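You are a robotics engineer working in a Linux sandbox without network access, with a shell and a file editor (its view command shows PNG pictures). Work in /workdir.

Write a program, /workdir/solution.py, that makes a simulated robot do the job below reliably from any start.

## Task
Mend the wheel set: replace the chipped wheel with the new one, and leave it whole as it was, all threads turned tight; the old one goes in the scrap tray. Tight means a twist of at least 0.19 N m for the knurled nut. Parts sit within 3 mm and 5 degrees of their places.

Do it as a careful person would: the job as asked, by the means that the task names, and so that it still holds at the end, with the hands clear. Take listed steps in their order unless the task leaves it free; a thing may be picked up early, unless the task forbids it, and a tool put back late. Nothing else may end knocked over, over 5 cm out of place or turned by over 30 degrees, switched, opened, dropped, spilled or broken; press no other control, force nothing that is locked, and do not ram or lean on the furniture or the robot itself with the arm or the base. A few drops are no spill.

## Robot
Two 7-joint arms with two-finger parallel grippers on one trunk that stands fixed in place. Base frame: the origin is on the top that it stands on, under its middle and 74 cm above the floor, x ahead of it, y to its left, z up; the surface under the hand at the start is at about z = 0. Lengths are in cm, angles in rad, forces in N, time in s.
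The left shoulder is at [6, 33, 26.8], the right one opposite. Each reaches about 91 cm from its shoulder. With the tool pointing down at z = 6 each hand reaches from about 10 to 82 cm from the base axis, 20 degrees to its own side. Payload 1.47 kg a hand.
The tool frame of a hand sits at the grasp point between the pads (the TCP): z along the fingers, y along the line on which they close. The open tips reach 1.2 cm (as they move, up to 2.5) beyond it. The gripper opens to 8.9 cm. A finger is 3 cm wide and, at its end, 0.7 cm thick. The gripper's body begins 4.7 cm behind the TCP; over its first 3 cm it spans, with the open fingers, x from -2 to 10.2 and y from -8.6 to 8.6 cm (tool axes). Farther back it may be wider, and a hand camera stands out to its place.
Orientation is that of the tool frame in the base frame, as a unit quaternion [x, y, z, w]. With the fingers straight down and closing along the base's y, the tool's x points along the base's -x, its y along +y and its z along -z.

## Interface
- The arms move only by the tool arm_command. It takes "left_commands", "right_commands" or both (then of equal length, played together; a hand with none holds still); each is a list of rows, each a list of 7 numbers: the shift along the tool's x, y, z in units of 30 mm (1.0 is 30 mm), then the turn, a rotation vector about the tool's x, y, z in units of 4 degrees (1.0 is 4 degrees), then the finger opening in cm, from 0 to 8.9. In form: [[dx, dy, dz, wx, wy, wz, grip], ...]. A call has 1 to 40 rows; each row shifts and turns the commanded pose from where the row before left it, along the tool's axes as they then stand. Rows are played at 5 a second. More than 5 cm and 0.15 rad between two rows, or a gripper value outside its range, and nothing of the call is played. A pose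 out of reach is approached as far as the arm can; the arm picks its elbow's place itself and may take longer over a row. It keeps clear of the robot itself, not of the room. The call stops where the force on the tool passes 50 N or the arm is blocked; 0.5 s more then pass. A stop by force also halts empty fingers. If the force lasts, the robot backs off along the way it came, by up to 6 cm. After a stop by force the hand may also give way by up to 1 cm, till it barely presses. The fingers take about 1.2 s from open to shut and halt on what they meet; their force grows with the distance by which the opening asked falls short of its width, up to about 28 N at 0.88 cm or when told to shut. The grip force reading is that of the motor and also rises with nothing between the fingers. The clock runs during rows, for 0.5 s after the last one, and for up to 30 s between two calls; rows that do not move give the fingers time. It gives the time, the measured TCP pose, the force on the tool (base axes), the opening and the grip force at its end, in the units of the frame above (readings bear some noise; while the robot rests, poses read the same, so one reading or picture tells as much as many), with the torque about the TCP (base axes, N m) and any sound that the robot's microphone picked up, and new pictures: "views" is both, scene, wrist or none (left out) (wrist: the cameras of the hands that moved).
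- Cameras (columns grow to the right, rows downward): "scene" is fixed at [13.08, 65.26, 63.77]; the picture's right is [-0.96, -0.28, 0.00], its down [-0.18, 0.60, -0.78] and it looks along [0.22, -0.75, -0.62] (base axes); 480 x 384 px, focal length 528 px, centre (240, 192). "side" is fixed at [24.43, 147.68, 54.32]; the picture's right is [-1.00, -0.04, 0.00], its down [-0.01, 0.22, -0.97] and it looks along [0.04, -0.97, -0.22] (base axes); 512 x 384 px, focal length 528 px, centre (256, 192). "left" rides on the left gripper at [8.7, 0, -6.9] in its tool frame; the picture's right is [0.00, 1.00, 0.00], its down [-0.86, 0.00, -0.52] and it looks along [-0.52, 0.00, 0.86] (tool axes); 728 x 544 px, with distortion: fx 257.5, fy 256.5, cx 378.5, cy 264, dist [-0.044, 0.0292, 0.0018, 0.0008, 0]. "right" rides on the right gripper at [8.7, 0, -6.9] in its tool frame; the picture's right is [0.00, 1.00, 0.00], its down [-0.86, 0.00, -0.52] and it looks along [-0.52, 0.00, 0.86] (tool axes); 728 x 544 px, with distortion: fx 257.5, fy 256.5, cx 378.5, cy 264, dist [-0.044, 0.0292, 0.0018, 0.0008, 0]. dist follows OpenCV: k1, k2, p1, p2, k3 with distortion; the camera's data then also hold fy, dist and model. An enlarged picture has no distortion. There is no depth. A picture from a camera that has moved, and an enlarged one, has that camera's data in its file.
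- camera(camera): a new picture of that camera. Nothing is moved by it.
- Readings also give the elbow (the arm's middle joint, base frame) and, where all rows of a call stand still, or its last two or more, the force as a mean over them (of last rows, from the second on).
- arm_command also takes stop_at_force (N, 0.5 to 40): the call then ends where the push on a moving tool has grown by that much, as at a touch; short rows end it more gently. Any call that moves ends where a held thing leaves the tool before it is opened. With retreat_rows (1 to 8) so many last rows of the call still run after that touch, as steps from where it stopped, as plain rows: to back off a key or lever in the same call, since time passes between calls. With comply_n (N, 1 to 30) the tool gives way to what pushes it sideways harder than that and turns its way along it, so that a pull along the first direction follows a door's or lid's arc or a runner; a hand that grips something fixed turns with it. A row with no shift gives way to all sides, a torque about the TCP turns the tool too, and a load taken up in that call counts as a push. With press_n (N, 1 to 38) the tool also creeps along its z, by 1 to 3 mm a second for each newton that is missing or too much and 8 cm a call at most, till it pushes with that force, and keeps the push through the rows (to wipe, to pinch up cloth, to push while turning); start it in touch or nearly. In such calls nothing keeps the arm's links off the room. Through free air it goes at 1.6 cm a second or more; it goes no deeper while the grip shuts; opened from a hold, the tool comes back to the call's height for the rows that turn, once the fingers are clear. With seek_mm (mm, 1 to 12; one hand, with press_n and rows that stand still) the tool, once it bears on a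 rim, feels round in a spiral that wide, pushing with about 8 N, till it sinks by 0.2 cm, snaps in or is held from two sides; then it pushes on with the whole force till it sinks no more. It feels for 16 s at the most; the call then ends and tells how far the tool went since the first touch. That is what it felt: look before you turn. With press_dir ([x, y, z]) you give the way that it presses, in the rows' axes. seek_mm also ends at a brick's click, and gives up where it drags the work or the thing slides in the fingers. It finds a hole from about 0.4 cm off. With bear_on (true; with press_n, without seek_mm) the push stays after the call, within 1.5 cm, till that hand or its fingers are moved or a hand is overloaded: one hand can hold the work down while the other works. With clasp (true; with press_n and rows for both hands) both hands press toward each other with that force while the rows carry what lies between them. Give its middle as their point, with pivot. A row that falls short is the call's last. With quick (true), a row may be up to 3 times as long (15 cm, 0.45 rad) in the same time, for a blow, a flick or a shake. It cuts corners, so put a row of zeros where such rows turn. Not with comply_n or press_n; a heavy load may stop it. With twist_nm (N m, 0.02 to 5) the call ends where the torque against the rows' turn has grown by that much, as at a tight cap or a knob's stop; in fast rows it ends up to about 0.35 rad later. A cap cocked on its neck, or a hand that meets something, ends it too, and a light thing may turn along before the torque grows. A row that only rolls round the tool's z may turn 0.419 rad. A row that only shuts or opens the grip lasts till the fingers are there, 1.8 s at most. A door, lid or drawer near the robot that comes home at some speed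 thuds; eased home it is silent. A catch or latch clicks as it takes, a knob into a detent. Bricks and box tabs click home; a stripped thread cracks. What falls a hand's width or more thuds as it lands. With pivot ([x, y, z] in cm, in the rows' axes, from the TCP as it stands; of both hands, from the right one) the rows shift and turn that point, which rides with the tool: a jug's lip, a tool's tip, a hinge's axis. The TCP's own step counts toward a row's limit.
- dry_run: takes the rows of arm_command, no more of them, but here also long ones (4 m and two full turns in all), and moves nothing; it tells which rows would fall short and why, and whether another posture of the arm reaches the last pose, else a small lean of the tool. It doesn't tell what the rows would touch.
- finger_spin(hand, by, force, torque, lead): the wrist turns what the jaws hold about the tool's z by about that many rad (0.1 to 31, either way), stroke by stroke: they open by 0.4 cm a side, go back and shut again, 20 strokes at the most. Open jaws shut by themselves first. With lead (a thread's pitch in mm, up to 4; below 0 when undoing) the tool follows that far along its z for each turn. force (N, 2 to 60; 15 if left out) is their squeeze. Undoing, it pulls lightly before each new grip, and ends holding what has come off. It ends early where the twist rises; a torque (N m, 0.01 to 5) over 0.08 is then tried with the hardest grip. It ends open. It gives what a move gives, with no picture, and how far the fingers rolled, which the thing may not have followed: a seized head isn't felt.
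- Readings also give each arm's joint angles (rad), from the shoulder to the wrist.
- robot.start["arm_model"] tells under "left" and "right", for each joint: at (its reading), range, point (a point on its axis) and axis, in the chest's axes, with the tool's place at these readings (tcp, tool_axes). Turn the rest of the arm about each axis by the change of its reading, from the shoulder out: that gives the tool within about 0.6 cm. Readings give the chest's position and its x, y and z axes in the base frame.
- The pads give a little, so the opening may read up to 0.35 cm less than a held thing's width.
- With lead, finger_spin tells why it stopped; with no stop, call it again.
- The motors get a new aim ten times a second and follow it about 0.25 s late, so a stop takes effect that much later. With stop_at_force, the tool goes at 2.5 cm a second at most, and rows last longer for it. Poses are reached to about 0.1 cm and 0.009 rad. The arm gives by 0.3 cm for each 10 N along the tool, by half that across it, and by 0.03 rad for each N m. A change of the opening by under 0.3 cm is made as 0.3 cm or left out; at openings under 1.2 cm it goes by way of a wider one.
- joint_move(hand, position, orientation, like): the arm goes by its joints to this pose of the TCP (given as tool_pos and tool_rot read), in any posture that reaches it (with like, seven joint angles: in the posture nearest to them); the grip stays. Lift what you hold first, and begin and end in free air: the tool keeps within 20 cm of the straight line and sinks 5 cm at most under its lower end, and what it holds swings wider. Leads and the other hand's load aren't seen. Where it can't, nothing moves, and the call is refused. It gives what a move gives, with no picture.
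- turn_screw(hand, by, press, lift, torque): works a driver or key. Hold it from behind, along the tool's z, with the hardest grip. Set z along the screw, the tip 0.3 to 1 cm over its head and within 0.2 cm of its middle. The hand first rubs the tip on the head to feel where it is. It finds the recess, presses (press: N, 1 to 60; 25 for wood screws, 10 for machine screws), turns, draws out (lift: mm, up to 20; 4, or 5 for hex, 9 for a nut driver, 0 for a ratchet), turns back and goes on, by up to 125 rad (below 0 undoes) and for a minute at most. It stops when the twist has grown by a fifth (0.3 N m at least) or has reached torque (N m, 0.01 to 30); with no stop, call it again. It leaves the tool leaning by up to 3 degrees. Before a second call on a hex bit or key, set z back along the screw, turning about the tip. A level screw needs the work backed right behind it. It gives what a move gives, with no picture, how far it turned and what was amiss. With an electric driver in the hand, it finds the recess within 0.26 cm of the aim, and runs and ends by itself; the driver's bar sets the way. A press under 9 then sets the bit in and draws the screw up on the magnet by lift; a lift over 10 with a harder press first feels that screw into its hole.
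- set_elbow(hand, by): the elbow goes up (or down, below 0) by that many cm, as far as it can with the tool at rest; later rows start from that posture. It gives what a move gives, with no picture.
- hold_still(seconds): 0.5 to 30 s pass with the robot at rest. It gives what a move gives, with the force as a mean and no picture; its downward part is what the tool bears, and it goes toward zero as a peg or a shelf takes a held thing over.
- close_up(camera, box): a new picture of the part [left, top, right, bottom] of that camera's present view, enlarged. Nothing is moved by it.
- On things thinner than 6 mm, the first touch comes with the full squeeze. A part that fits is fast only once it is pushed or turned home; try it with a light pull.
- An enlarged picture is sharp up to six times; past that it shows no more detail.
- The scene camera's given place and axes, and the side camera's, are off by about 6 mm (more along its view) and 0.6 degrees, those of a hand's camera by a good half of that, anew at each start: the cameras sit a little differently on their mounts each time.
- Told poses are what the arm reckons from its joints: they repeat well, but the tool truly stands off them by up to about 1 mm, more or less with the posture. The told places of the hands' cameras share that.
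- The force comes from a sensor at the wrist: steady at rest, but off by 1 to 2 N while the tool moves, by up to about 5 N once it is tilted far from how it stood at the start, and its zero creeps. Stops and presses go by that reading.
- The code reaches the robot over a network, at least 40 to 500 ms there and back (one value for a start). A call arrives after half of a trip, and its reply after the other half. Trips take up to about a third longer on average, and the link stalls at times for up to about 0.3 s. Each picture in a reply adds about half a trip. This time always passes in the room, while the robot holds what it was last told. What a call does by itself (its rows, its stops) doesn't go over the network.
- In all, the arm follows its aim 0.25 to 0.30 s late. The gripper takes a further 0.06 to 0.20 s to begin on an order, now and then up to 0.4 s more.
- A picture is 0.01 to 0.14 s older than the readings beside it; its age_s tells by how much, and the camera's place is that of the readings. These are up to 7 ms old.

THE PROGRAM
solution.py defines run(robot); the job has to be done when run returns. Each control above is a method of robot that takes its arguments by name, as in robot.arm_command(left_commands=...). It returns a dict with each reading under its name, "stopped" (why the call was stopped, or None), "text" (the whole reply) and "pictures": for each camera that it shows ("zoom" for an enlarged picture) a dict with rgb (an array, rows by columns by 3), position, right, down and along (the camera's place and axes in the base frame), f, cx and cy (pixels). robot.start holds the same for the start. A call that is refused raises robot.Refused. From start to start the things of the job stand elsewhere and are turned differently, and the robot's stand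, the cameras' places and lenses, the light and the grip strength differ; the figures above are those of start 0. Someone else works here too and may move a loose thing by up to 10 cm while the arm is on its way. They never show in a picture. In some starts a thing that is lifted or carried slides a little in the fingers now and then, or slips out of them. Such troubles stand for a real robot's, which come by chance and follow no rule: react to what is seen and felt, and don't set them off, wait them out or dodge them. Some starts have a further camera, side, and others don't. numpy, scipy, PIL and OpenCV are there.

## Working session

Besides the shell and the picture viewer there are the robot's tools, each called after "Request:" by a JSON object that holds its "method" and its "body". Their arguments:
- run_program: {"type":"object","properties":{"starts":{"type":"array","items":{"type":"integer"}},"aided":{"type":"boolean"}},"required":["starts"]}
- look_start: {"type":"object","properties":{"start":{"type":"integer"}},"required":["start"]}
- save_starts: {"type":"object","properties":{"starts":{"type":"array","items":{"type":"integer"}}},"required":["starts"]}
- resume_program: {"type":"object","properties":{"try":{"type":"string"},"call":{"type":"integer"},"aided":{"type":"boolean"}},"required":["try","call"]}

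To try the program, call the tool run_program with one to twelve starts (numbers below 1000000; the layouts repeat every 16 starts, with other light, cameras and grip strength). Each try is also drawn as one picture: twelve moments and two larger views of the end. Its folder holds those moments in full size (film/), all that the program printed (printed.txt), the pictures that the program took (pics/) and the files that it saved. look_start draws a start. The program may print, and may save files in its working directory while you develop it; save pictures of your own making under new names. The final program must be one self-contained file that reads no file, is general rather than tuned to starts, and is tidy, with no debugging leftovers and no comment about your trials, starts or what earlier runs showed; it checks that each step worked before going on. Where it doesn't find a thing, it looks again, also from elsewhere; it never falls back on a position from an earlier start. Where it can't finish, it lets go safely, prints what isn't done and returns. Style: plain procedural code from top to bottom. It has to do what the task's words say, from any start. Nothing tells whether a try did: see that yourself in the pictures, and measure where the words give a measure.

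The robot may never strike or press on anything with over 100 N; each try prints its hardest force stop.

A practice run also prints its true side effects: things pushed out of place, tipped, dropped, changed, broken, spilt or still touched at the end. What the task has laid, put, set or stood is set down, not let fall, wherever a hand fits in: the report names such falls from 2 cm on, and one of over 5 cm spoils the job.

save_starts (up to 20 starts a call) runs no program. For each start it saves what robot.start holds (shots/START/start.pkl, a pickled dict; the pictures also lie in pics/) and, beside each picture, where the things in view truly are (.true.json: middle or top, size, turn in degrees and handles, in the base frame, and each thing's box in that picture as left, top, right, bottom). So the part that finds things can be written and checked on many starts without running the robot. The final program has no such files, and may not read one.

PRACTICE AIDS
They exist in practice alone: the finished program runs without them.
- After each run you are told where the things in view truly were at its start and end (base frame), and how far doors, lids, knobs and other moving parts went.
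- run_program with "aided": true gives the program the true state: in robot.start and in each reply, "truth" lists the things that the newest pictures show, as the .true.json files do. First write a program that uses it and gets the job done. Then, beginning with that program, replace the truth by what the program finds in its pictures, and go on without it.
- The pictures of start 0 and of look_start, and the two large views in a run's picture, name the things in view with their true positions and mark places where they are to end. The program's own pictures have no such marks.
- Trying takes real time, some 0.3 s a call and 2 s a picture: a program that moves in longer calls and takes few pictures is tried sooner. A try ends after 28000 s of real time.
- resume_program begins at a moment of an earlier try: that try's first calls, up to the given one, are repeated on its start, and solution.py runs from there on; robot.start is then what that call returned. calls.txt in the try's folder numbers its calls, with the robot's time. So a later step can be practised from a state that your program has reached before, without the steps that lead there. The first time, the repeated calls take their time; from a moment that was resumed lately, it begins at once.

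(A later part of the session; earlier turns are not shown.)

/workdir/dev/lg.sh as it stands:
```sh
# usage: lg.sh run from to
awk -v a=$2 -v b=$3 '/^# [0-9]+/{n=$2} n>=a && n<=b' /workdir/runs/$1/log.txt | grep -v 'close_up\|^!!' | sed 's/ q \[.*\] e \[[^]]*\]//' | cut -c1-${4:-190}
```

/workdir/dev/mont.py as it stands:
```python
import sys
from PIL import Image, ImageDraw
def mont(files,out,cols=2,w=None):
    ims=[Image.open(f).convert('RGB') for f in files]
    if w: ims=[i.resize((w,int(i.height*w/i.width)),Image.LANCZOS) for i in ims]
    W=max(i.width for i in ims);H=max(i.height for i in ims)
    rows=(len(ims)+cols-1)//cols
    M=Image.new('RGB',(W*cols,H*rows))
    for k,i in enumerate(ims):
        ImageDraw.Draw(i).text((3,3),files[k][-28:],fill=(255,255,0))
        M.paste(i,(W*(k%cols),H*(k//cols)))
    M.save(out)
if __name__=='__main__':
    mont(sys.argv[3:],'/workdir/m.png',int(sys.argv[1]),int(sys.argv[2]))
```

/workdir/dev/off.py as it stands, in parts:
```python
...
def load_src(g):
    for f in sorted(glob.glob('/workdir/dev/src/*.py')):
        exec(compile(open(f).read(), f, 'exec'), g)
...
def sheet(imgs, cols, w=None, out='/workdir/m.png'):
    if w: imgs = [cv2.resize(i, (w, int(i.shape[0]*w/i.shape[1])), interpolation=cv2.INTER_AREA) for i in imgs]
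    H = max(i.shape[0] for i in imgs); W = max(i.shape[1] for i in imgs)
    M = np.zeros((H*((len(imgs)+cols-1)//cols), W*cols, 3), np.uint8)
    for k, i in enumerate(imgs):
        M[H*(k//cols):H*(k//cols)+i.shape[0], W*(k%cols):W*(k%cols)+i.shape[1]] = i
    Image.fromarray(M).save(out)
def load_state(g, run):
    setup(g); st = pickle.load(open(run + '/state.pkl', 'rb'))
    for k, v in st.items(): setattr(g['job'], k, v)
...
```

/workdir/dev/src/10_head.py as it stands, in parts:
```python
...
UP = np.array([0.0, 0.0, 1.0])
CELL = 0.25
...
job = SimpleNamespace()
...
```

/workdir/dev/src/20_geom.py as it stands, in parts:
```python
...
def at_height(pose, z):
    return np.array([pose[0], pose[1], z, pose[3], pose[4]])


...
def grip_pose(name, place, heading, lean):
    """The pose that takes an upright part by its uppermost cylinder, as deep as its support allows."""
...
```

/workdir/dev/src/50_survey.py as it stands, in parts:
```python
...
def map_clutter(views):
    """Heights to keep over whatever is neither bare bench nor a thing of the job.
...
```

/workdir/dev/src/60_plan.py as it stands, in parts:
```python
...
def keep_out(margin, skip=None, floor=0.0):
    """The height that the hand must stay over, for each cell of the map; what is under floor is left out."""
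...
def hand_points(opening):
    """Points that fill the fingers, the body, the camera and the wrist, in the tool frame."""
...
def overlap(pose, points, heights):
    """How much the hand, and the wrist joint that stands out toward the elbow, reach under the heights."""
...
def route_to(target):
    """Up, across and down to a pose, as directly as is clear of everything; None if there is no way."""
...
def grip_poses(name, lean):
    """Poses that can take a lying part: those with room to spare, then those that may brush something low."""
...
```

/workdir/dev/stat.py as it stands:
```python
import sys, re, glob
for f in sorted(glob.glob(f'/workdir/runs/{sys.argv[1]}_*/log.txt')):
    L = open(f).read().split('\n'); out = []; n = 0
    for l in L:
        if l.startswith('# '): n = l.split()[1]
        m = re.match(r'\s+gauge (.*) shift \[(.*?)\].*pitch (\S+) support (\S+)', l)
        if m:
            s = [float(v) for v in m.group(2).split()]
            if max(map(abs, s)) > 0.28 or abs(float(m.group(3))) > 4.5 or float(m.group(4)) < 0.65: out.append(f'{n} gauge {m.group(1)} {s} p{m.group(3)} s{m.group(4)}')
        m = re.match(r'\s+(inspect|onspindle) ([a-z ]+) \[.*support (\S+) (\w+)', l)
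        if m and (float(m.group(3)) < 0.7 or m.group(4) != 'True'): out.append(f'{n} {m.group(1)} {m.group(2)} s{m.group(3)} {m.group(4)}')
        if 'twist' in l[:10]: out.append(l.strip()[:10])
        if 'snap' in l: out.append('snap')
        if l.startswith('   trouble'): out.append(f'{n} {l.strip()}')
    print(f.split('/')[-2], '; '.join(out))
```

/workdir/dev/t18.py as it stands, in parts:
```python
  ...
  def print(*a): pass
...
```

Request:
{"method": "run_program", "body": {"starts": [100,102,104,106,107,108,111,113,114,115,119,126]}}

```text
start 100: the program ran to its end; ended at 726 s after 397 calls; force stops 0; side effects: none; picture: runs/026_start100/film.png
truly, at the start (base frame, cm): new wheel middle [23.7, -23.1, 0.8], turned 59.0 degrees; short spacer middle [21.0, -10.0, 5.0], turned -90.0 degrees; white wheel middle [21.0, -10.0, 6.4], turned -90.0 degrees; long spacer middle [21.0, -10.0, 8.2], turned -90.0 degrees; green wheel middle [21.0, -10.0, 10.0], turned -90.0 degrees; clamping flange middle [21.0, -10.0, 11.6], turned -90.0 degrees; knurled nut middle [21.0, -10.0, 13.3], turned -90.0 degrees; thread cap middle [21.0, -10.0, 15.2], turned -90.0 degrees; chipped wheel middle [21.0, -10.0, 3.6], turned -90.0 degrees; scrap tray top [22.0, 10.0, 0.4], turned -90.0 degrees; dressing stick carton middle [53.0, -57.0, 3.0], turned -83.0 degrees; leaflet middle [54.5, -22.4, 13.3], turned -100.0 degrees
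truly, at the end (base frame, cm): new wheel middle [21.0, -10.0, 3.6], turned 125.0 degrees; short spacer middle [21.0, -10.0, 5.0], turned -91.0 degrees; white wheel middle [21.0, -10.0, 6.4], turned -110.0 degrees; long spacer middle [21.0, -10.0, 8.2], turned -90.0 degrees; green wheel middle [21.0, -10.0, 10.0], turned -90.0 degrees; clamping flange middle [21.0, -10.0, 11.6], turned -91.0 degrees; knurled nut middle [21.0, -10.0, 13.3], turned 66.0 degrees; thread cap middle [21.0, -10.0, 15.2], turned -90.0 degrees; chipped wheel middle [22.3, 9.7, 1.2], turned -135.0 degrees; scrap tray top [22.0, 10.0, 0.4], turned -90.0 degrees; scrap tray middle [22.0, 10.0, 1.4], turned -90.0 degrees; leaflet middle [54.5, -22.4, 13.3], turned -100.0 degrees
!! 356 screw_down_nut<put_on nut stopped in row 15 : the torque grew by the amount asked; the commanded pose is now the measured one

start 102: the program ran to its end; ended at 676 s after 371 calls; force stops 0; side effects: none; picture: runs/026_start102/film.png
truly, at the start (base frame, cm): new wheel middle [27.3, -22.7, 0.8], turned -70.0 degrees; white wheel middle [21.0, -10.0, 6.4], turned -90.0 degrees; long spacer middle [21.0, -10.0, 8.2], turned -90.0 degrees; green wheel middle [21.0, -10.0, 10.0], turned -90.0 degrees; clamping flange middle [21.0, -10.0, 11.6], turned -90.0 degrees; knurled nut middle [21.0, -10.0, 13.3], turned -90.0 degrees; thread cap middle [21.0, -10.0, 15.2], turned -90.0 degrees; chipped wheel middle [21.0, -10.0, 3.6], turned -90.0 degrees; scrap tray top [22.0, 10.0, 0.4], turned -90.0 degrees; leaflet middle [61.0, -1.0, 13.3], turned -92.0 degrees
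truly, at the end (base frame, cm): new wheel middle [21.0, -10.0, 3.6], turned -51.0 degrees; short spacer middle [21.0, -10.0, 5.0], turned 131.0 degrees; white wheel middle [21.0, -10.0, 6.4], turned -110.0 degrees; long spacer middle [21.0, -10.0, 8.2], turned -84.0 degrees; green wheel middle [21.0, -10.0, 10.0], turned -90.0 degrees; clamping flange middle [21.0, -10.0, 11.6], turned -90.0 degrees; knurled nut middle [21.0, -10.0, 13.3], turned 67.0 degrees; thread cap middle [21.0, -10.0, 15.2], turned -90.0 degrees; chipped wheel middle [22.3, 10.0, 1.2], turned -134.0 degrees; scrap tray top [22.0, 10.0, 0.4], turned -90.0 degrees; scrap tray middle [22.0, 10.0, 1.4], turned -90.0 degrees
!! 332 screw_down_nut<put_on nut stopped in row 15 : the torque grew by the amount asked; the commanded pose is now the measured one

start 104: the program ran to its end; ended at 754 s after 392 calls; force stops 0; side effects: none; picture: runs/026_start104/film.png
truly, at the start (base frame, cm): new wheel middle [24.8, -9.9, 0.8], turned 106.0 degrees; white wheel middle [16.0, -15.0, 6.4], turned -90.0 degrees; long spacer middle [16.0, -15.0, 8.2], turned -90.0 degrees; green wheel middle [16.0, -15.0, 10.0], turned -90.0 degrees; clamping flange middle [16.0, -15.0, 11.6], turned -90.0 degrees; knurled nut middle [16.0, -15.0, 13.3], turned -90.0 degrees; thread cap middle [16.0, -15.0, 15.2], turned -90.0 degrees; chipped wheel middle [16.0, -15.0, 3.6], turned -90.0 degrees; scrap tray top [17.0, 5.0, 0.4], turned -90.0 degrees; leaflet middle [45.2, -9.3, 13.3], turned -101.0 degrees; scrap tray middle [17.0, 5.0, 1.4], turned -90.0 degrees; dressing stick carton middle [48.0, -62.0, 3.0], turned -83.0 degrees
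truly, at the end (base frame, cm): new wheel middle [16.0, -15.0, 3.6], turned 114.0 degrees; white wheel middle [16.0, -15.0, 6.4], turned -89.0 degrees; long spacer middle [16.0, -15.0, 8.2], turned -90.0 degrees; green wheel middle [16.0, -15.0, 10.0], turned -90.0 degrees; clamping flange middle [16.0, -15.0, 11.6], turned -90.0 degrees; knurled nut middle [16.0, -15.0, 13.3], turned 127.0 degrees; thread cap middle [16.0, -15.0, 15.2], turned -90.0 degrees; chipped wheel middle [16.9, 5.2, 1.2], turned -120.0 degrees; scrap tray top [17.0, 5.0, 0.4], turned -90.0 degrees; scrap tray middle [17.0, 5.0, 1.4], turned -90.0 degrees; leaflet middle [45.2, -9.3, 13.3], turned -101.0 degrees
!! 335 screw_down_nut<put_on nut stopped in row 15 : the torque grew by the amount asked; the commanded pose is now the measured one

start 106: the program ran to its end; ended at 809 s after 360 calls; force stops 0; side effects: none; picture: runs/026_start106/film.png
truly, at the start (base frame, cm): new wheel middle [2.1, -21.3, 0.8], turned -54.0 degrees; short spacer middle [21.0, -10.0, 5.0], turned -90.0 degrees; white wheel middle [21.0, -10.0, 6.4], turned -90.0 degrees; long spacer middle [21.0, -10.0, 8.2], turned -90.0 degrees; green wheel middle [21.0, -10.0, 10.0], turned -90.0 degrees; clamping flange middle [21.0, -10.0, 11.6], turned -90.0 degrees; knurled nut middle [21.0, -10.0, 13.3], turned -90.0 degrees; thread cap middle [21.0, -10.0, 15.2], turned -90.0 degrees; chipped wheel middle [21.0, -10.0, 3.6], turned -90.0 degrees; scrap tray top [22.0, 10.0, 0.4], turned -90.0 degrees; leaflet middle [54.1, -3.1, 13.3], turned -110.0 degrees; dressing stick carton middle [53.0, -57.0, 3.0], turned -83.0 degrees; scrap tray middle [22.0, 10.0, 1.4], turned -90.0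 degrees
truly, at the end (base frame, cm): new wheel middle [2.1, -21.3, 0.8], turned -54.0 degrees; short spacer middle [26.0, -32.0, 0.6], turned -112.0 degrees; white wheel middle [35.0, 12.0, 0.8], turned -98.0 degrees; long spacer middle [32.0, -29.1, 1.0], turned -86.0 degrees; green wheel middle [36.0, 4.0, 0.8], turned -83.0 degrees; clamping flange middle [33.0, -2.0, 0.8], turned -111.0 degrees; knurled nut middle [34.0, -10.0, 0.8], turned 46.0 degrees; thread cap middle [30.1, -6.0, 0.9], turned -17.0 degrees; chipped wheel middle [21.8, 9.7, 1.2], turned -135.0 degrees; scrap tray top [22.0, 10.0, 0.4], turned -90.0 degrees; leaflet middle [54.1, -3.1, 13.3], turned -110.0 degrees
Stopped: the new wheel was not found.

start 107: the program ran to its end; ended at 663 s after 367 calls; force stops 0; side effects: none; picture: runs/026_start107/film.png
truly, at the start (base frame, cm): new wheel middle [22.1, -24.6, 0.8], turned 177.0 degrees; short spacer middle [21.0, -10.0, 5.0], turned -90.0 degrees; white wheel middle [21.0, -10.0, 6.4], turned -90.0 degrees; long spacer middle [21.0, -10.0, 8.2], turned -90.0 degrees; green wheel middle [21.0, -10.0, 10.0], turned -90.0 degrees; clamping flange middle [21.0, -10.0, 11.6], turned -90.0 degrees; knurled nut middle [21.0, -10.0, 13.3], turned -90.0 degrees; thread cap middle [21.0, -10.0, 15.2], turned -90.0 degrees; chipped wheel middle [21.0, -10.0, 3.6], turned -90.0 degrees; scrap tray top [22.0, 10.0, 0.4], turned -90.0 degrees; leaflet middle [44.2, 3.4, 13.3], turned -89.0 degrees; dressing stick carton middle [53.0, -57.0, 3.0], turned -83.0 degrees; scrap tray middle [22.0, 10.0, 1.4], turned -90.0 degrees
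truly, at the end (base frame, cm): new wheel middle [21.0, -10.0, 3.6], turned -99.0 degrees; short spacer middle [21.0, -10.0, 5.0], turned -91.0 degrees; white wheel middle [21.0, -10.0, 6.4], turned -91.0 degrees; long spacer middle [21.0, -10.0, 8.2], turned -90.0 degrees; green wheel middle [21.0, -10.0, 10.0], turned -90.0 degrees; clamping flange middle [21.0, -10.0, 11.6], turned -90.0 degrees; knurled nut middle [21.0, -10.0, 13.3], turned 69.0 degrees; thread cap middle [21.0, -10.0, 15.2], turned -89.0 degrees; chipped wheel middle [21.7, 9.5, 1.2], turned 4.0 degrees; scrap tray top [22.0, 10.0, 0.4], turned -90.0 degrees; leaflet middle [44.2, 3.4, 13.3], turned -89.0 degrees; scrap tray middle [22.0, 10.0, 1.4], turned -90.0 degrees
!! 330 screw_down_nut<put_on nut stopped in row 15 : the torque grew by the amount asked; the commanded pose is now the measured one

start 108: the program ran to its end; ended at 670 s after 387 calls; force stops 0; side effects: none; picture: runs/026_start108/film.png
truly, at the start (base frame, cm): new wheel middle [8.0, -17.0, 0.8], turned 49.0 degrees; white wheel middle [21.0, -10.0, 6.4], turned -90.0 degrees; long spacer middle [21.0, -10.0, 8.2], turned -90.0 degrees; green wheel middle [21.0, -10.0, 10.0], turned -90.0 degrees; clamping flange middle [21.0, -10.0, 11.6], turned -90.0 degrees; knurled nut middle [21.0, -10.0, 13.3], turned -90.0 degrees; thread cap middle [21.0, -10.0, 15.2], turned -90.0 degrees; chipped wheel middle [21.0, -10.0, 3.6], turned -90.0 degrees; scrap tray top [22.0, 10.0, 0.4], turned -90.0 degrees; leaflet middle [53.7, -18.9, 13.3], turned -92.0 degrees; scrap tray middle [22.0, 10.0, 1.4], turned -90.0 degrees
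truly, at the end (base frame, cm): new wheel middle [21.0, -10.0, 3.6], turned 66.0 degrees; short spacer middle [21.0, -10.0, 5.0], turned -91.0 degrees; white wheel middle [21.0, -10.0, 6.4], turned -90.0 degrees; long spacer middle [21.0, -10.0, 8.2], turned -90.0 degrees; green wheel middle [21.0, -10.0, 10.0], turned -90.0 degrees; clamping flange middle [21.0, -10.0, 11.6], turned -90.0 degrees; knurled nut middle [21.0, -10.0, 13.3], turned 68.0 degrees; thread cap middle [21.0, -10.0, 15.2], turned -90.0 degrees; chipped wheel middle [22.0, 9.8, 1.2], turned -135.0 degrees; scrap tray top [22.0, 10.0, 0.4], turned -90.0 degrees; scrap tray middle [22.0, 10.0, 1.4], turned -90.0 degrees; leaflet middle [53.7, -18.9, 13.3], turned -92.0 degrees
!! 338 screw_down_nut<put_on nut stopped in row 15 : the torque grew by the amount asked; the commanded pose is now the measured one

start 111: the program ran to its end; ended at 771 s after 409 calls; force stops 0; side effects: none; picture: runs/026_start111/film.png
truly, at the start (base frame, cm): new wheel middle [28.5, -25.5, 0.8], turned 3.0 degrees; short spacer middle [21.0, -10.0, 5.0], turned -90.0 degrees; white wheel middle [21.0, -10.0, 6.4], turned -90.0 degrees; long spacer middle [21.0, -10.0, 8.2], turned -90.0 degrees; green wheel middle [21.0, -10.0, 10.0], turned -90.0 degrees; clamping flange middle [21.0, -10.0, 11.6], turned -90.0 degrees; knurled nut middle [21.0, -10.0, 13.3], turned -90.0 degrees; thread cap middle [21.0, -10.0, 15.2], turned -90.0 degrees; chipped wheel middle [21.0, -10.0, 3.6], turned -90.0 degrees; scrap tray top [22.0, 10.0, 0.4], turned -90.0 degrees; scrap tray middle [22.0, 10.0, 1.4], turned -90.0 degrees; leaflet middle [58.3, -17.3, 13.3], turned -93.0 degrees
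truly, at the end (base frame, cm): new wheel middle [21.0, -10.0, 3.6], turned 21.0 degrees; short spacer middle [21.0, -10.0, 5.0], turned -93.0 degrees; white wheel middle [21.0, -10.0, 6.4], turned -111.0 degrees; long spacer middle [21.0, -10.0, 8.2], turned -93.0 degrees; green wheel middle [21.0, -10.0, 10.0], turned -90.0 degrees; clamping flange middle [21.0, -10.0, 11.6], turned -91.0 degrees; knurled nut middle [21.0, -10.0, 13.3], turned 67.0 degrees; thread cap middle [21.0, -10.0, 15.2], turned -88.0 degrees; chipped wheel middle [22.1, 10.2, 1.2], turned -134.0 degrees; scrap tray top [22.0, 10.0, 0.4], turned -90.0 degrees; scrap tray middle [22.0, 10.0, 1.4], turned -90.0 degrees; leaflet middle [58.3, -17.3, 13.3], turned -93.0 degrees
!! 369 screw_down_nut<put_on nut stopped in row 15 : the torque grew by the amount asked; the commanded pose is now the measured one

start 113: the program ran to its end; ended at 659 s after 385 calls; force stops 0; side effects: none; picture: runs/026_start113/film.png
truly, at the start (base frame, cm): new wheel middle [32.7, -25.3, 0.8], turned 74.0 degrees; short spacer middle [21.0, -20.0, 5.0], turned -90.0 degrees; white wheel middle [21.0, -20.0, 6.4], turned -90.0 degrees; long spacer middle [21.0, -20.0, 8.2], turned -90.0 degrees; green wheel middle [21.0, -20.0, 10.0], turned -90.0 degrees; clamping flange middle [21.0, -20.0, 11.6], turned -90.0 degrees; knurled nut middle [21.0, -20.0, 13.3], turned -90.0 degrees; thread cap middle [21.0, -20.0, 15.2], turned -90.0 degrees; chipped wheel middle [21.0, -20.0, 3.6], turned -90.0 degrees; scrap tray top [22.0, 0.0, 0.4], turned -90.0 degrees; leaflet middle [56.4, -25.5, 13.3], turned -108.0 degrees; scrap tray middle [22.0, 0.0, 1.4], turned -90.0 degrees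; dressing stick carton middle [53.0, -67.0, 3.0], turned -83.0 degrees; blotter carton middle [53.0, 27.0, 3.5], turned -95.0 degrees
truly, at the end (base frame, cm): new wheel middle [21.0, -20.0, 3.6], turned 60.0 degrees; short spacer middle [21.0, -20.0, 5.0], turned -103.0 degrees; white wheel middle [21.0, -20.0, 6.4], turned -90.0 degrees; long spacer middle [21.0, -20.0, 8.2], turned -90.0 degrees; green wheel middle [21.0, -20.0, 10.0], turned -111.0 degrees; clamping flange middle [21.0, -20.0, 11.6], turned -89.0 degrees; knurled nut middle [21.0, -20.0, 13.3], turned 63.0 degrees; thread cap middle [21.0, -20.0, 15.2], turned -89.0 degrees; chipped wheel middle [22.0, 0.0, 1.2], turned -120.0 degrees; scrap tray top [22.0, 0.0, 0.4], turned -90.0 degrees; scrap tray middle [22.0, 0.0, 1.4], turned -90.0 degrees; leaflet middle [56.4, -25.5, 13.3], turned -108.0 degrees
!! 193 follow<travel<spindle_heading new wheel stopped in row 5 : the held thing left the tool; the commanded pose is now the measured one
!! 347 screw_down_nut<put_on nut stopped in row 15 : the torque grew by the amount asked; the commanded pose is now the measured one

start 114: the program ran to its end; ended at 865 s after 460 calls; force stops 0; side effects: none; picture: runs/026_start114/film.png
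truly, at the start (base frame, cm): new wheel middle [15.1, -18.8, 0.8], turned 159.0 degrees; short spacer middle [21.0, -10.0, 5.0], turned -90.0 degrees; white wheel middle [21.0, -10.0, 6.4], turned -90.0 degrees; long spacer middle [21.0, -10.0, 8.2], turned -90.0 degrees; green wheel middle [21.0, -10.0, 10.0], turned -90.0 degrees; clamping flange middle [21.0, -10.0, 11.6], turned -90.0 degrees; knurled nut middle [21.0, -10.0, 13.3], turned -90.0 degrees; thread cap middle [21.0, -10.0, 15.2], turned -90.0 degrees; chipped wheel middle [21.0, -10.0, 3.6], turned -90.0 degrees; scrap tray top [22.0, 10.0, 0.4], turned -90.0 degrees; leaflet middle [51.3, -13.8, 13.3], turned -82.0 degrees; scrap tray middle [22.0, 10.0, 1.4], turned -90.0 degrees
truly, at the end (base frame, cm): new wheel middle [21.0, -10.0, 3.6], turned -111.0 degrees; short spacer middle [21.0, -10.0, 5.0], turned -91.0 degrees; white wheel middle [21.0, -10.0, 6.4], turned -90.0 degrees; long spacer middle [21.0, -10.0, 8.2], turned -111.0 degrees; green wheel middle [21.0, -10.0, 10.0], turned -100.0 degrees; clamping flange middle [21.0, -10.0, 11.6], turned -91.0 degrees; knurled nut middle [21.0, -10.0, 13.3], turned 66.0 degrees; thread cap middle [21.0, -10.0, 15.2], turned -91.0 degrees; chipped wheel middle [22.0, 9.7, 1.2], turned -134.0 degrees; scrap tray top [22.0, 10.0, 0.4], turned -90.0 degrees; scrap tray middle [22.0, 10.0, 1.4], turned -90.0 degrees; leaflet middle [51.3, -13.8, 13.3], turned -82.0 degrees
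!! 401 screw_down_nut<put_on nut stopped in row 15 : the torque grew by the amount asked; the commanded pose is now the measured one

start 115: the program ran to its end; ended at 704 s after 388 calls; force stops 0; side effects: none; picture: runs/026_start115/film.png
truly, at the start (base frame, cm): new wheel middle [12.9, -23.2, 0.8], turned -68.0 degrees; short spacer middle [21.0, -10.0, 5.0], turned -90.0 degrees; white wheel middle [21.0, -10.0, 6.4], turned -90.0 degrees; long spacer middle [21.0, -10.0, 8.2], turned -90.0 degrees; green wheel middle [21.0, -10.0, 10.0], turned -90.0 degrees; clamping flange middle [21.0, -10.0, 11.6], turned -90.0 degrees; knurled nut middle [21.0, -10.0, 13.3], turned -90.0 degrees; thread cap middle [21.0, -10.0, 15.2], turned -90.0 degrees; chipped wheel middle [21.0, -10.0, 3.6], turned -90.0 degrees; scrap tray top [22.0, 10.0, 0.4], turned -90.0 degrees; leaflet middle [48.2, -7.5, 13.3], turned -79.0 degrees
truly, at the end (base frame, cm): new wheel middle [21.0, -10.0, 3.6], turned -16.0 degrees; short spacer middle [21.0, -10.0, 5.0], turned -76.0 degrees; white wheel middle [21.0, -10.0, 6.4], turned -91.0 degrees; long spacer middle [21.0, -10.0, 8.2], turned -90.0 degrees; green wheel middle [21.0, -10.0, 10.0], turned -91.0 degrees; clamping flange middle [21.0, -10.0, 11.6], turned -90.0 degrees; knurled nut middle [21.0, -10.0, 13.3], turned 67.0 degrees; thread cap middle [21.0, -10.0, 15.2], turned -90.0 degrees; chipped wheel middle [22.3, 10.0, 1.2], turned -135.0 degrees; scrap tray top [22.0, 10.0, 0.4], turned -90.0 degrees; leaflet middle [48.2, -7.5, 13.3], turned -79.0 degrees; scrap tray middle [22.0, 10.0, 1.4], turned -90.0 degrees
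!! 353 screw_down_nut<put_on nut stopped in row 15 : the torque grew by the amount asked; the commanded pose is now the measured one

start 119: the program ran to its end; ended at 851 s after 571 calls; force stops 0; side effects: none; picture: runs/026_start119/film.png
truly, at the start (base frame, cm): new wheel middle [8.9, -14.0, 0.8], turned 57.0 degrees; white wheel middle [21.0, -10.0, 6.4], turned -90.0 degrees; long spacer middle [21.0, -10.0, 8.2], turned -90.0 degrees; green wheel middle [21.0, -10.0, 10.0], turned -90.0 degrees; clamping flange middle [21.0, -10.0, 11.6], turned -90.0 degrees; knurled nut middle [21.0, -10.0, 13.3], turned -90.0 degrees; thread cap middle [21.0, -10.0, 15.2], turned -90.0 degrees; chipped wheel middle [21.0, -10.0, 3.6], turned -90.0 degrees; scrap tray top [22.0, 10.0, 0.4], turned -90.0 degrees; leaflet middle [45.2, 1.5, 13.3], turned -90.0 degrees; scrap tray middle [22.0, 10.0, 1.4], turned -90.0 degrees
truly, at the end (base frame, cm): new wheel middle [21.0, -10.0, 3.6], turned 152.0 degrees; short spacer middle [21.0, -10.0, 5.0], turned -94.0 degrees; white wheel middle [21.0, -10.0, 6.4], turned -91.0 degrees; long spacer middle [21.0, -10.0, 8.2], turned -90.0 degrees; green wheel middle [21.0, -10.0, 10.0], turned -90.0 degrees; clamping flange middle [21.0, -10.0, 11.6], turned -94.0 degrees; knurled nut middle [21.0, -10.0, 13.3], turned 68.0 degrees; thread cap middle [21.0, -10.0, 15.2], turned -90.0 degrees; chipped wheel middle [22.0, 9.5, 1.2], turned -20.0 degrees; scrap tray top [22.0, 10.0, 0.4], turned -90.0 degrees; leaflet middle [45.2, 1.5, 13.3], turned -90.0 degrees; scrap tray middle [22.0, 10.0, 1.4], turned -90.0 degrees
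!! 533 screw_down_nut<put_on nut stopped in row 15 : the torque grew by the amount asked; the commanded pose is now the measured one

start 126: the program ran to its end; ended at 763 s after 443 calls; force stops 0; side effects: none; picture: runs/026_start126/film.png
truly, at the start (base frame, cm): new wheel middle [26.9, -35.3, 0.8], turned 84.0 degrees; white wheel middle [21.0, -15.0, 6.4], turned -90.0 degrees; long spacer middle [21.0, -15.0, 8.2], turned -90.0 degrees; green wheel middle [21.0, -15.0, 10.0], turned -90.0 degrees; clamping flange middle [21.0, -15.0, 11.6], turned -90.0 degrees; knurled nut middle [21.0, -15.0, 13.3], turned -90.0 degrees; thread cap middle [21.0, -15.0, 15.2], turned -90.0 degrees; chipped wheel middle [21.0, -15.0, 3.6], turned -90.0 degrees; scrap tray top [22.0, 5.0, 0.4], turned -90.0 degrees; scrap tray middle [22.0, 5.0, 1.4], turned -90.0 degrees; leaflet middle [53.9, -19.1, 13.3], turned -107.0 degrees
truly, at the end (base frame, cm): new wheel middle [21.0, -15.0, 3.6], turned 104.0 degrees; short spacer middle [21.0, -15.0, 5.0], turned -91.0 degrees; white wheel middle [21.0, -15.0, 6.4], turned 144.0 degrees; long spacer middle [21.0, -15.0, 8.2], turned -93.0 degrees; green wheel middle [21.0, -15.0, 10.0], turned -90.0 degrees; clamping flange middle [21.0, -15.0, 11.6], turned -78.0 degrees; knurled nut middle [21.0, -15.0, 13.3], turned 68.0 degrees; thread cap middle [21.0, -15.0, 15.2], turned -90.0 degrees; chipped wheel middle [22.0, 5.0, 1.2], turned -138.0 degrees; scrap tray top [22.0, 5.0, 0.4], turned -90.0 degrees; scrap tray middle [22.0, 5.0, 1.4], turned -90.0 degrees; leaflet middle [53.9, -19.1, 13.3], turned -107.0 degrees
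!! 102 follow<travel<set_down flange stopped in row 6 : the held thing left the tool; the commanded pose is now the measured one
!! 396 screw_down_nut<put_on nut stopped in row 15 : the torque grew by the amount asked; the commanded pose is now the measured one
```

```bash
cd /workdir; cp solution.py dev/good_v026.py; python3 dev/stat.py 026 | cut -c1-600; grep -n 'ranked\|spindle \[' runs/026_start106/log.txt | head -8 | cut -c1-250; sh dev/lg.sh 026_start106 190 235 150 | grep -v 'overview\|set_elbow'; rm -f m.png; python3 dev/mont.py 2 728 $(ls runs/026_start106/pics/0[01]*left.png | sed -n 2,5p)
```

```text
026_start100 185 inspect new wheel s0.26 True; twist 0.32; snap
026_start102 201 inspect short spacer s0.65 True; 234 inspect long spacer s0.36 True; twist 0.35; snap
026_start104 132 inspect long spacer s0.62 True; 246 inspect long spacer s0.68 True; twist 0.33; snap
026_start106 182 trouble the hand cannot get at the new wheel; 201 inspect new wheel s0.48 True; 204 inspect new wheel s0.17 True; 207 inspect new wheel s0.24 True; 210 inspect new wheel s0.09 True; 213 inspect new wheel s0.25 True; 213 trouble the new wheel was not found; 217 onspindle new wheel s0.19 False; 218 onspindle new wheel s0.26 False; 220 onspindle new wheel s0.20 False; 221 onspindle new wheel s0.23 False; 239 inspect new wheel s0.53 True; 242 inspect new wheel s0.16 True; 245 inspect new wheel s0.24 True; 248 inspect new wheel s0.23 True; 251 inspect new wheel s0.15 True; 251 trou
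026_start107 twist 0.35; snap
026_start108 197 onspindle new wheel s0.64 True; twist 0.33; snap
026_start111 166 onspindle chipped wheel s0.69 True; twist 0.34; snap
026_start113 193 trouble the new wheel slipped out of the hand; twist 0.32; snap
026_start114 twist 0.33; snap
026_start115 197 onspindle new wheel s0.66 True; 208 inspect short spacer s0.01 True; 265 inspect long spacer s0.67 True; twist 0.35; snap
026_start119 170 onspindle chipped wheel s0.69 True; 382 trouble the short spacer does not go on the spindle; twist 0.33; snap
026_start126 102 trouble the flange slipped out of the hand; 238 inspect white wheel s0.14 True; twist 0.32; snap
25:   ranked [(0.78, [2.1, -21.4, 0.0])]
26:spindle [21.   -9.99  0.  ] tray [21.75  9.75  0.  ] {'new wheel': array([  2.1 , -21.45,   0.  ])} [-0.17  0.07  0.18] 1.0015436128441488
215:   ranked [(0.8, [2.1, -21.4, 0.0])]
225:   ranked [(0.79, [2.1, -21.4, 0.0])]
226:   ranked [(0.09, [23.5, -7.2, 0.0]), (0.02, [33.5, -25.8, 0.0]), (0.02, [32.8, 7.5, 0.0]), (0.01, [27.0, -28.5, 0.0]), (0.01, [38.2, 8.2, 0.0])]
256:   ranked [(0.76, [2.2, -21.4, 0.0])]
266:   ranked [(0.78, [2.1, -21.4, 0.0])]
267:   ranked [(0.09, [23.5, -7.0, 0.0]), (0.02, [33.5, -25.8, 0.0]), (0.02, [32.8, 7.5, 0.0]), (0.01, [38.2, 8.2, 0.0]), (0.01, [27.8, -28.8, 0.0])]
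   ranked [(0.79, [2.1, -21.4, 0.0])]
   ranked [(0.09, [23.5, -7.2, 0.0]), (0.02, [33.5, -25.8, 0.0]), (0.02, [32.8, 7.5, 0.0]), (0.01, [27.0, -28.5, 0.0]), (0.01, [38.2, 8.2, 0.0])]
# 200 follow<travel<look_closer t421 [23.47, -7.23, 7.45] az-101/45 F [0.0, 0.3, 0.3] Tz 0.03 o 8.88 0.1  
   inspect new wheel [24.38 -7.82  1.94] axis [-1.    0.01 -0.09] ev 0.0 support 0.48 True
# 203 follow<travel<look_closer t434 [33.53, -25.79, 7.63] az-65/0 F [0.2, 0.4, -0.1] Tz -0.01 o 8.88 0.0  
   inspect new wheel [ 34.35 -25.39   1.99] axis [-0.63  0.54  0.56] ev -10.8 support 0.17 True
# 206 follow<travel<look_closer t443 [32.63, 7.54, 7.48] az-44/0 F [0.3, 0.4, -0.2] Tz -0.01 o 8.88 0.1  
   inspect new wheel [35.73  5.32  1.99] axis [-0.72 -0.69  0.  ] ev -6.5 support 0.24 True
# 209 follow<travel<look_closer t452 [26.96, -28.5, 7.55] az-71/0 F [0.2, 0.4, -0.2] Tz -0.01 o 8.88 0.2  
   inspect new wheel [ 28.38 -31.43   2.01] axis [ 0.92  0.4  -0.02] ev -9.0 support 0.09 True
# 212 follow<travel<look_closer t461 [38.24, 8.3, 7.39] az-37/0 F [0.1, 0.4, -0.1] Tz -0.01 o 8.88 0.1  
   inspect new wheel [38.23  8.19  2.  ] axis [-0.85  0.15  0.51] ev -9.0 support 0.25 True
   trouble the new wheel was not found
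# 214 hold_still t469 [38.23, 8.25, 7.41] az-38/0 F [0.1, 0.4, -0.1] Tz -0.01 o 8.88 0.0  
# 216 follow<travel<spindle_heading t474 [21.09, -9.48, 20.09] az-106/45 F [-0.2, 0.4, 0.2] Tz 0.03 o 7.28 0.0  
   onspindle new wheel [ 20.98 -10.02   3.27] off [-0.02 -0.03  0.47] support 0.19 False
   onspindle new wheel [21.03 -9.9   6.35] off [0.03 0.09 3.55] support 0.26 False
# 219 rise<look_on_spindle<recover t476 [21.18, -9.45, 21.56] az-106/45 F [-0.1, 0.4, 0.0] Tz 0.02 o 7.28 0.1  
   onspindle new wheel [ 20.99 -10.     3.26] off [-0.01 -0.02  0.46] support 0.20 False
   onspindle new wheel [21.04 -9.97  6.04] off [0.03 0.02 3.24] support 0.23 False
# 222 recover t478 [21.18, -9.45, 21.54] az-105/45 F [-0.1, 0.4, 0.0] Tz 0.03 o 7.28 0.0  
# 223 camera full_view<likely_places<search
   ranked [(0.76, [2.2, -21.4, 0.0])]
```

View /workdir/m.png

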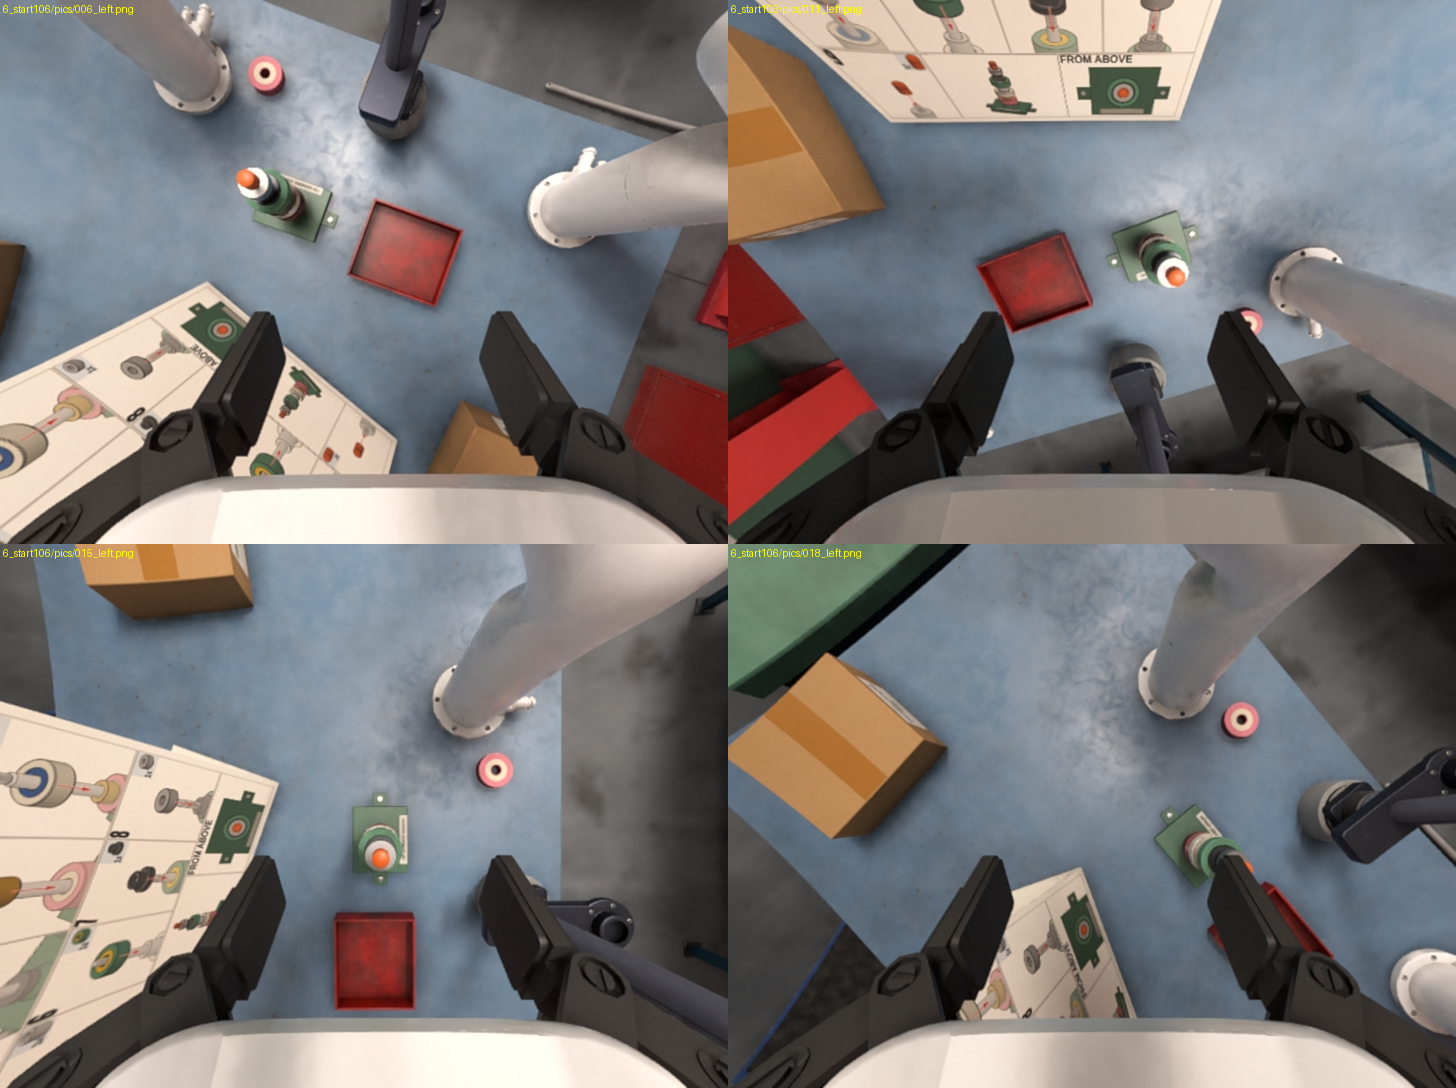

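```bash
cd /workdir; sh dev/lg.sh 026_start106 176 186 220; for r in 015_start26 016_start42; do grep -A9 '== put_on new wheel' runs/$r/log.txt | cut -c1-200 | grep -v close_up; done; cat > dev/t25.py <<'E'
import sys, time, re; sys.path.insert(0,'/workdir/dev')
from off import *
load_src(globals())
load_state(globals(),'/workdir/runs/026_start106')
job.reply={'left_opening':7.3,'left_joint angles':[0,0,0,0,0,1,0]}
n='new wheel'
job.lying[n]=np.array([2.1,-21.4,0]); job.axis[n]=UP; job.opening=7.3
job.pose=np.array([22,10,8,-90,45.])
map_clutter(job.first_views)
P=list(grip_poses(n,45)); R=[route_to(at_height(p,p[2]+4)) is not None for p in P]
print(len(P),sum(R),[(p[3:].round().tolist(),r) for p,r in zip(P,R)])
H=keep_out(0.25,n,0.6); pts=hand_points(7.3)
for lean in (45,25,0):
  for h in range(-270,-60,15):
    p=grip_pose(n,job.lying[n],h,lean); print(lean,h,'%.0f'%overlap(p,pts,H),'%.0f'%overlap(at_height(p,p[2]+4),pts,np.maximum(keep_out(1),1.5)),end=' | ')
  print()
im=cv2.applyColorMap(np.clip(job.clutter*8,0,255).astype(np.uint8),cv2.COLORMAP_JET)[::-1,::-1,::-1].copy()
cv2.circle(im,(im.shape[1]-int((-21.4+60)/CELL),im.shape[0]-int((2.1+20)/CELL)),11,(255,255,255),1)
sheet([im],1,880)
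E
rm m.png; python3 dev/t25.py
```

```text
# 176 follow<travel<set_down t370 [22.3, 9.99, 6.64] az-151/45 F [0.1, 0.2, -0.3] Tz -0.02 o 5.6 26.9  
   gauge chipped wheel shift [-0.01 -0.01 -0.05] world [0.04 0.01 0.03] pitch 0.3 support 0.89
# 178 feel_down<set_down<put_in_tray t374 [22.25, 9.99, 3.22] az-151/45 F [-0.3, 0.2, 1.0] Tz -0.02 o 5.6 27.4 TOUCH 15  
   set_down chipped wheel [21.81  9.76  0.35]
# 179 set_fingers<let_go<set_down t375 [22.26, 9.99, 3.22] az-151/45 F [-0.1, 0.1, 0.3] Tz -0.03 o 7.32 0.1  
# 180 rise<set_down<put_in_tray t377 [22.21, 10.0, 7.27] az-151/45 F [0.3, 0.2, 0.4] Tz -0.03 o 7.32 0.1  
   inspect chipped wheel [21.8   9.73  0.4 ] axis [0. 0. 1.] ev 17.8 support 0.79 True
== scrap chipped wheel
# 182 camera full_view<locate_tray<scrap
   tray [21.5   9.75  0.  ] score 0.94
== put_on new wheel
   trouble the hand cannot get at the new wheel
# 183 hold_still t384 [22.21, 9.99, 7.24] az-151/45 F [0.0, 0.2, 0.2] Tz -0.02 o 7.32 0.0  
# 184 recover t386 [22.22, 10.0, 12.04] az-151/45 F [0.0, 0.1, 0.2] Tz -0.04 o 7.32 0.0  
# 185 camera full_view<likely_places<search
   ranked [(0.8, [2.1, -21.4, 0.0])]
== put_on new wheel
# 190 follow<travel<pick_up t422 [2.3, -21.12, 6.64] az-129/45 F [0.4, -0.1, 0.1] Tz -0.03 o 7.33 0.0 q [ 1.3  0.4  0.2  2.2  1.7  0.4 -2.3] e [ 8 18 52]  
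   inspect new wheel [  2.12 -21.22   0.  ] off [0.12 0.33] support 0.78 True
# 192 pick_up<fetch<put_on t424 [2.42, -20.75, 5.21] az-129/45 F [0.2, -0.1, 0.0] Tz -0.01 o 7.33 0.1 q [ 1.3  0.4  0.2  2.2  1.8  0.4 -2.4] e [ 8 17 52]  
# 193 pick_up<fetch<put_on t426 [2.42, -20.79, 2.69] az-129/45 F [0.0, -0.2, -0.2] Tz 0.0 o 7.33 0.2 q [ 1.3  0.5  0.2  2.2  1.8  0.4 -2.5] e [ 9 16 51]  
# 194 set_fingers<take_hold<pick_up t429 [2.43, -20.79, 2.73] az-129/45 F [0.4, 0.0, 0.2] Tz -0.02 o 5.59 27.5 q [ 1.3  0.5  0.2  2.2  1.8  0.4 -2.5] e [ 9 16 51]  
# 195 rise<pick_up<fetch t430 [2.4, -20.8, 5.27] az-129/45 F [0.1, -0.1, -0.7] Tz -0.01 o 5.59 27.1 q [ 1.3  0.4  0.2  2.2  1.8  0.4 -2.4] e [ 8 17 52]  
# 197 follow<travel<spindle_heading t434 [21.05, -9.4, 19.34] az-106/45 F [0.3, -0.6, -0.1] Tz -0.03 o 5.59 26.9 q [ 1.1 -0.2  0.   2.6  1.3  0.5 -1.8] e [ 5 35 56]  
0 0 []
45 -270 22397 21919 | 45 -255 25068 23490 | 45 -240 24056 22975 | 45 -225 20130 19656 | 45 -210 15367 15481 | 45 -195 10501 11358 | 45 -180 6660 7949 | 45 -165 4035 5241 | 45 -150 1622 2929 | 45 -135 272 902 | 45 -120 153 386 | 45 -105 841 1204 | 45 -90 3272 3762 | 45 -75 4581 5416 | 
25 -270 11459 11619 | 25 -255 12440 11594 | 25 -240 12045 11519 | 25 -225 11269 11802 | 25 -210 10900 11612 | 25 -195 9105 10260 | 25 -180 7308 8539 | 25 -165 5085 6631 | 25 -150 2915 4379 | 25 -135 792 1908 | 25 -120 243 713 | 25 -105 409 614 | 25 -90 672 835 | 25 -75 791 978 | 
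0 -270 958 1050 | 0 -255 849 982 | 0 -240 788 1006 | 0 -225 915 1377 | 0 -210 1328 2625 | 0 -195 3057 5039 | 0 -180 5204 6294 | 0 -165 5767 7502 | 0 -150 6042 7221 | 0 -135 4449 6005 | 0 -120 3373 4801 | 0 -105 2238 3216 | 0 -90 2275 2616 | 0 -75 2022 2011 | grep: runs/015_start26/log.txt: No such file or directory
```

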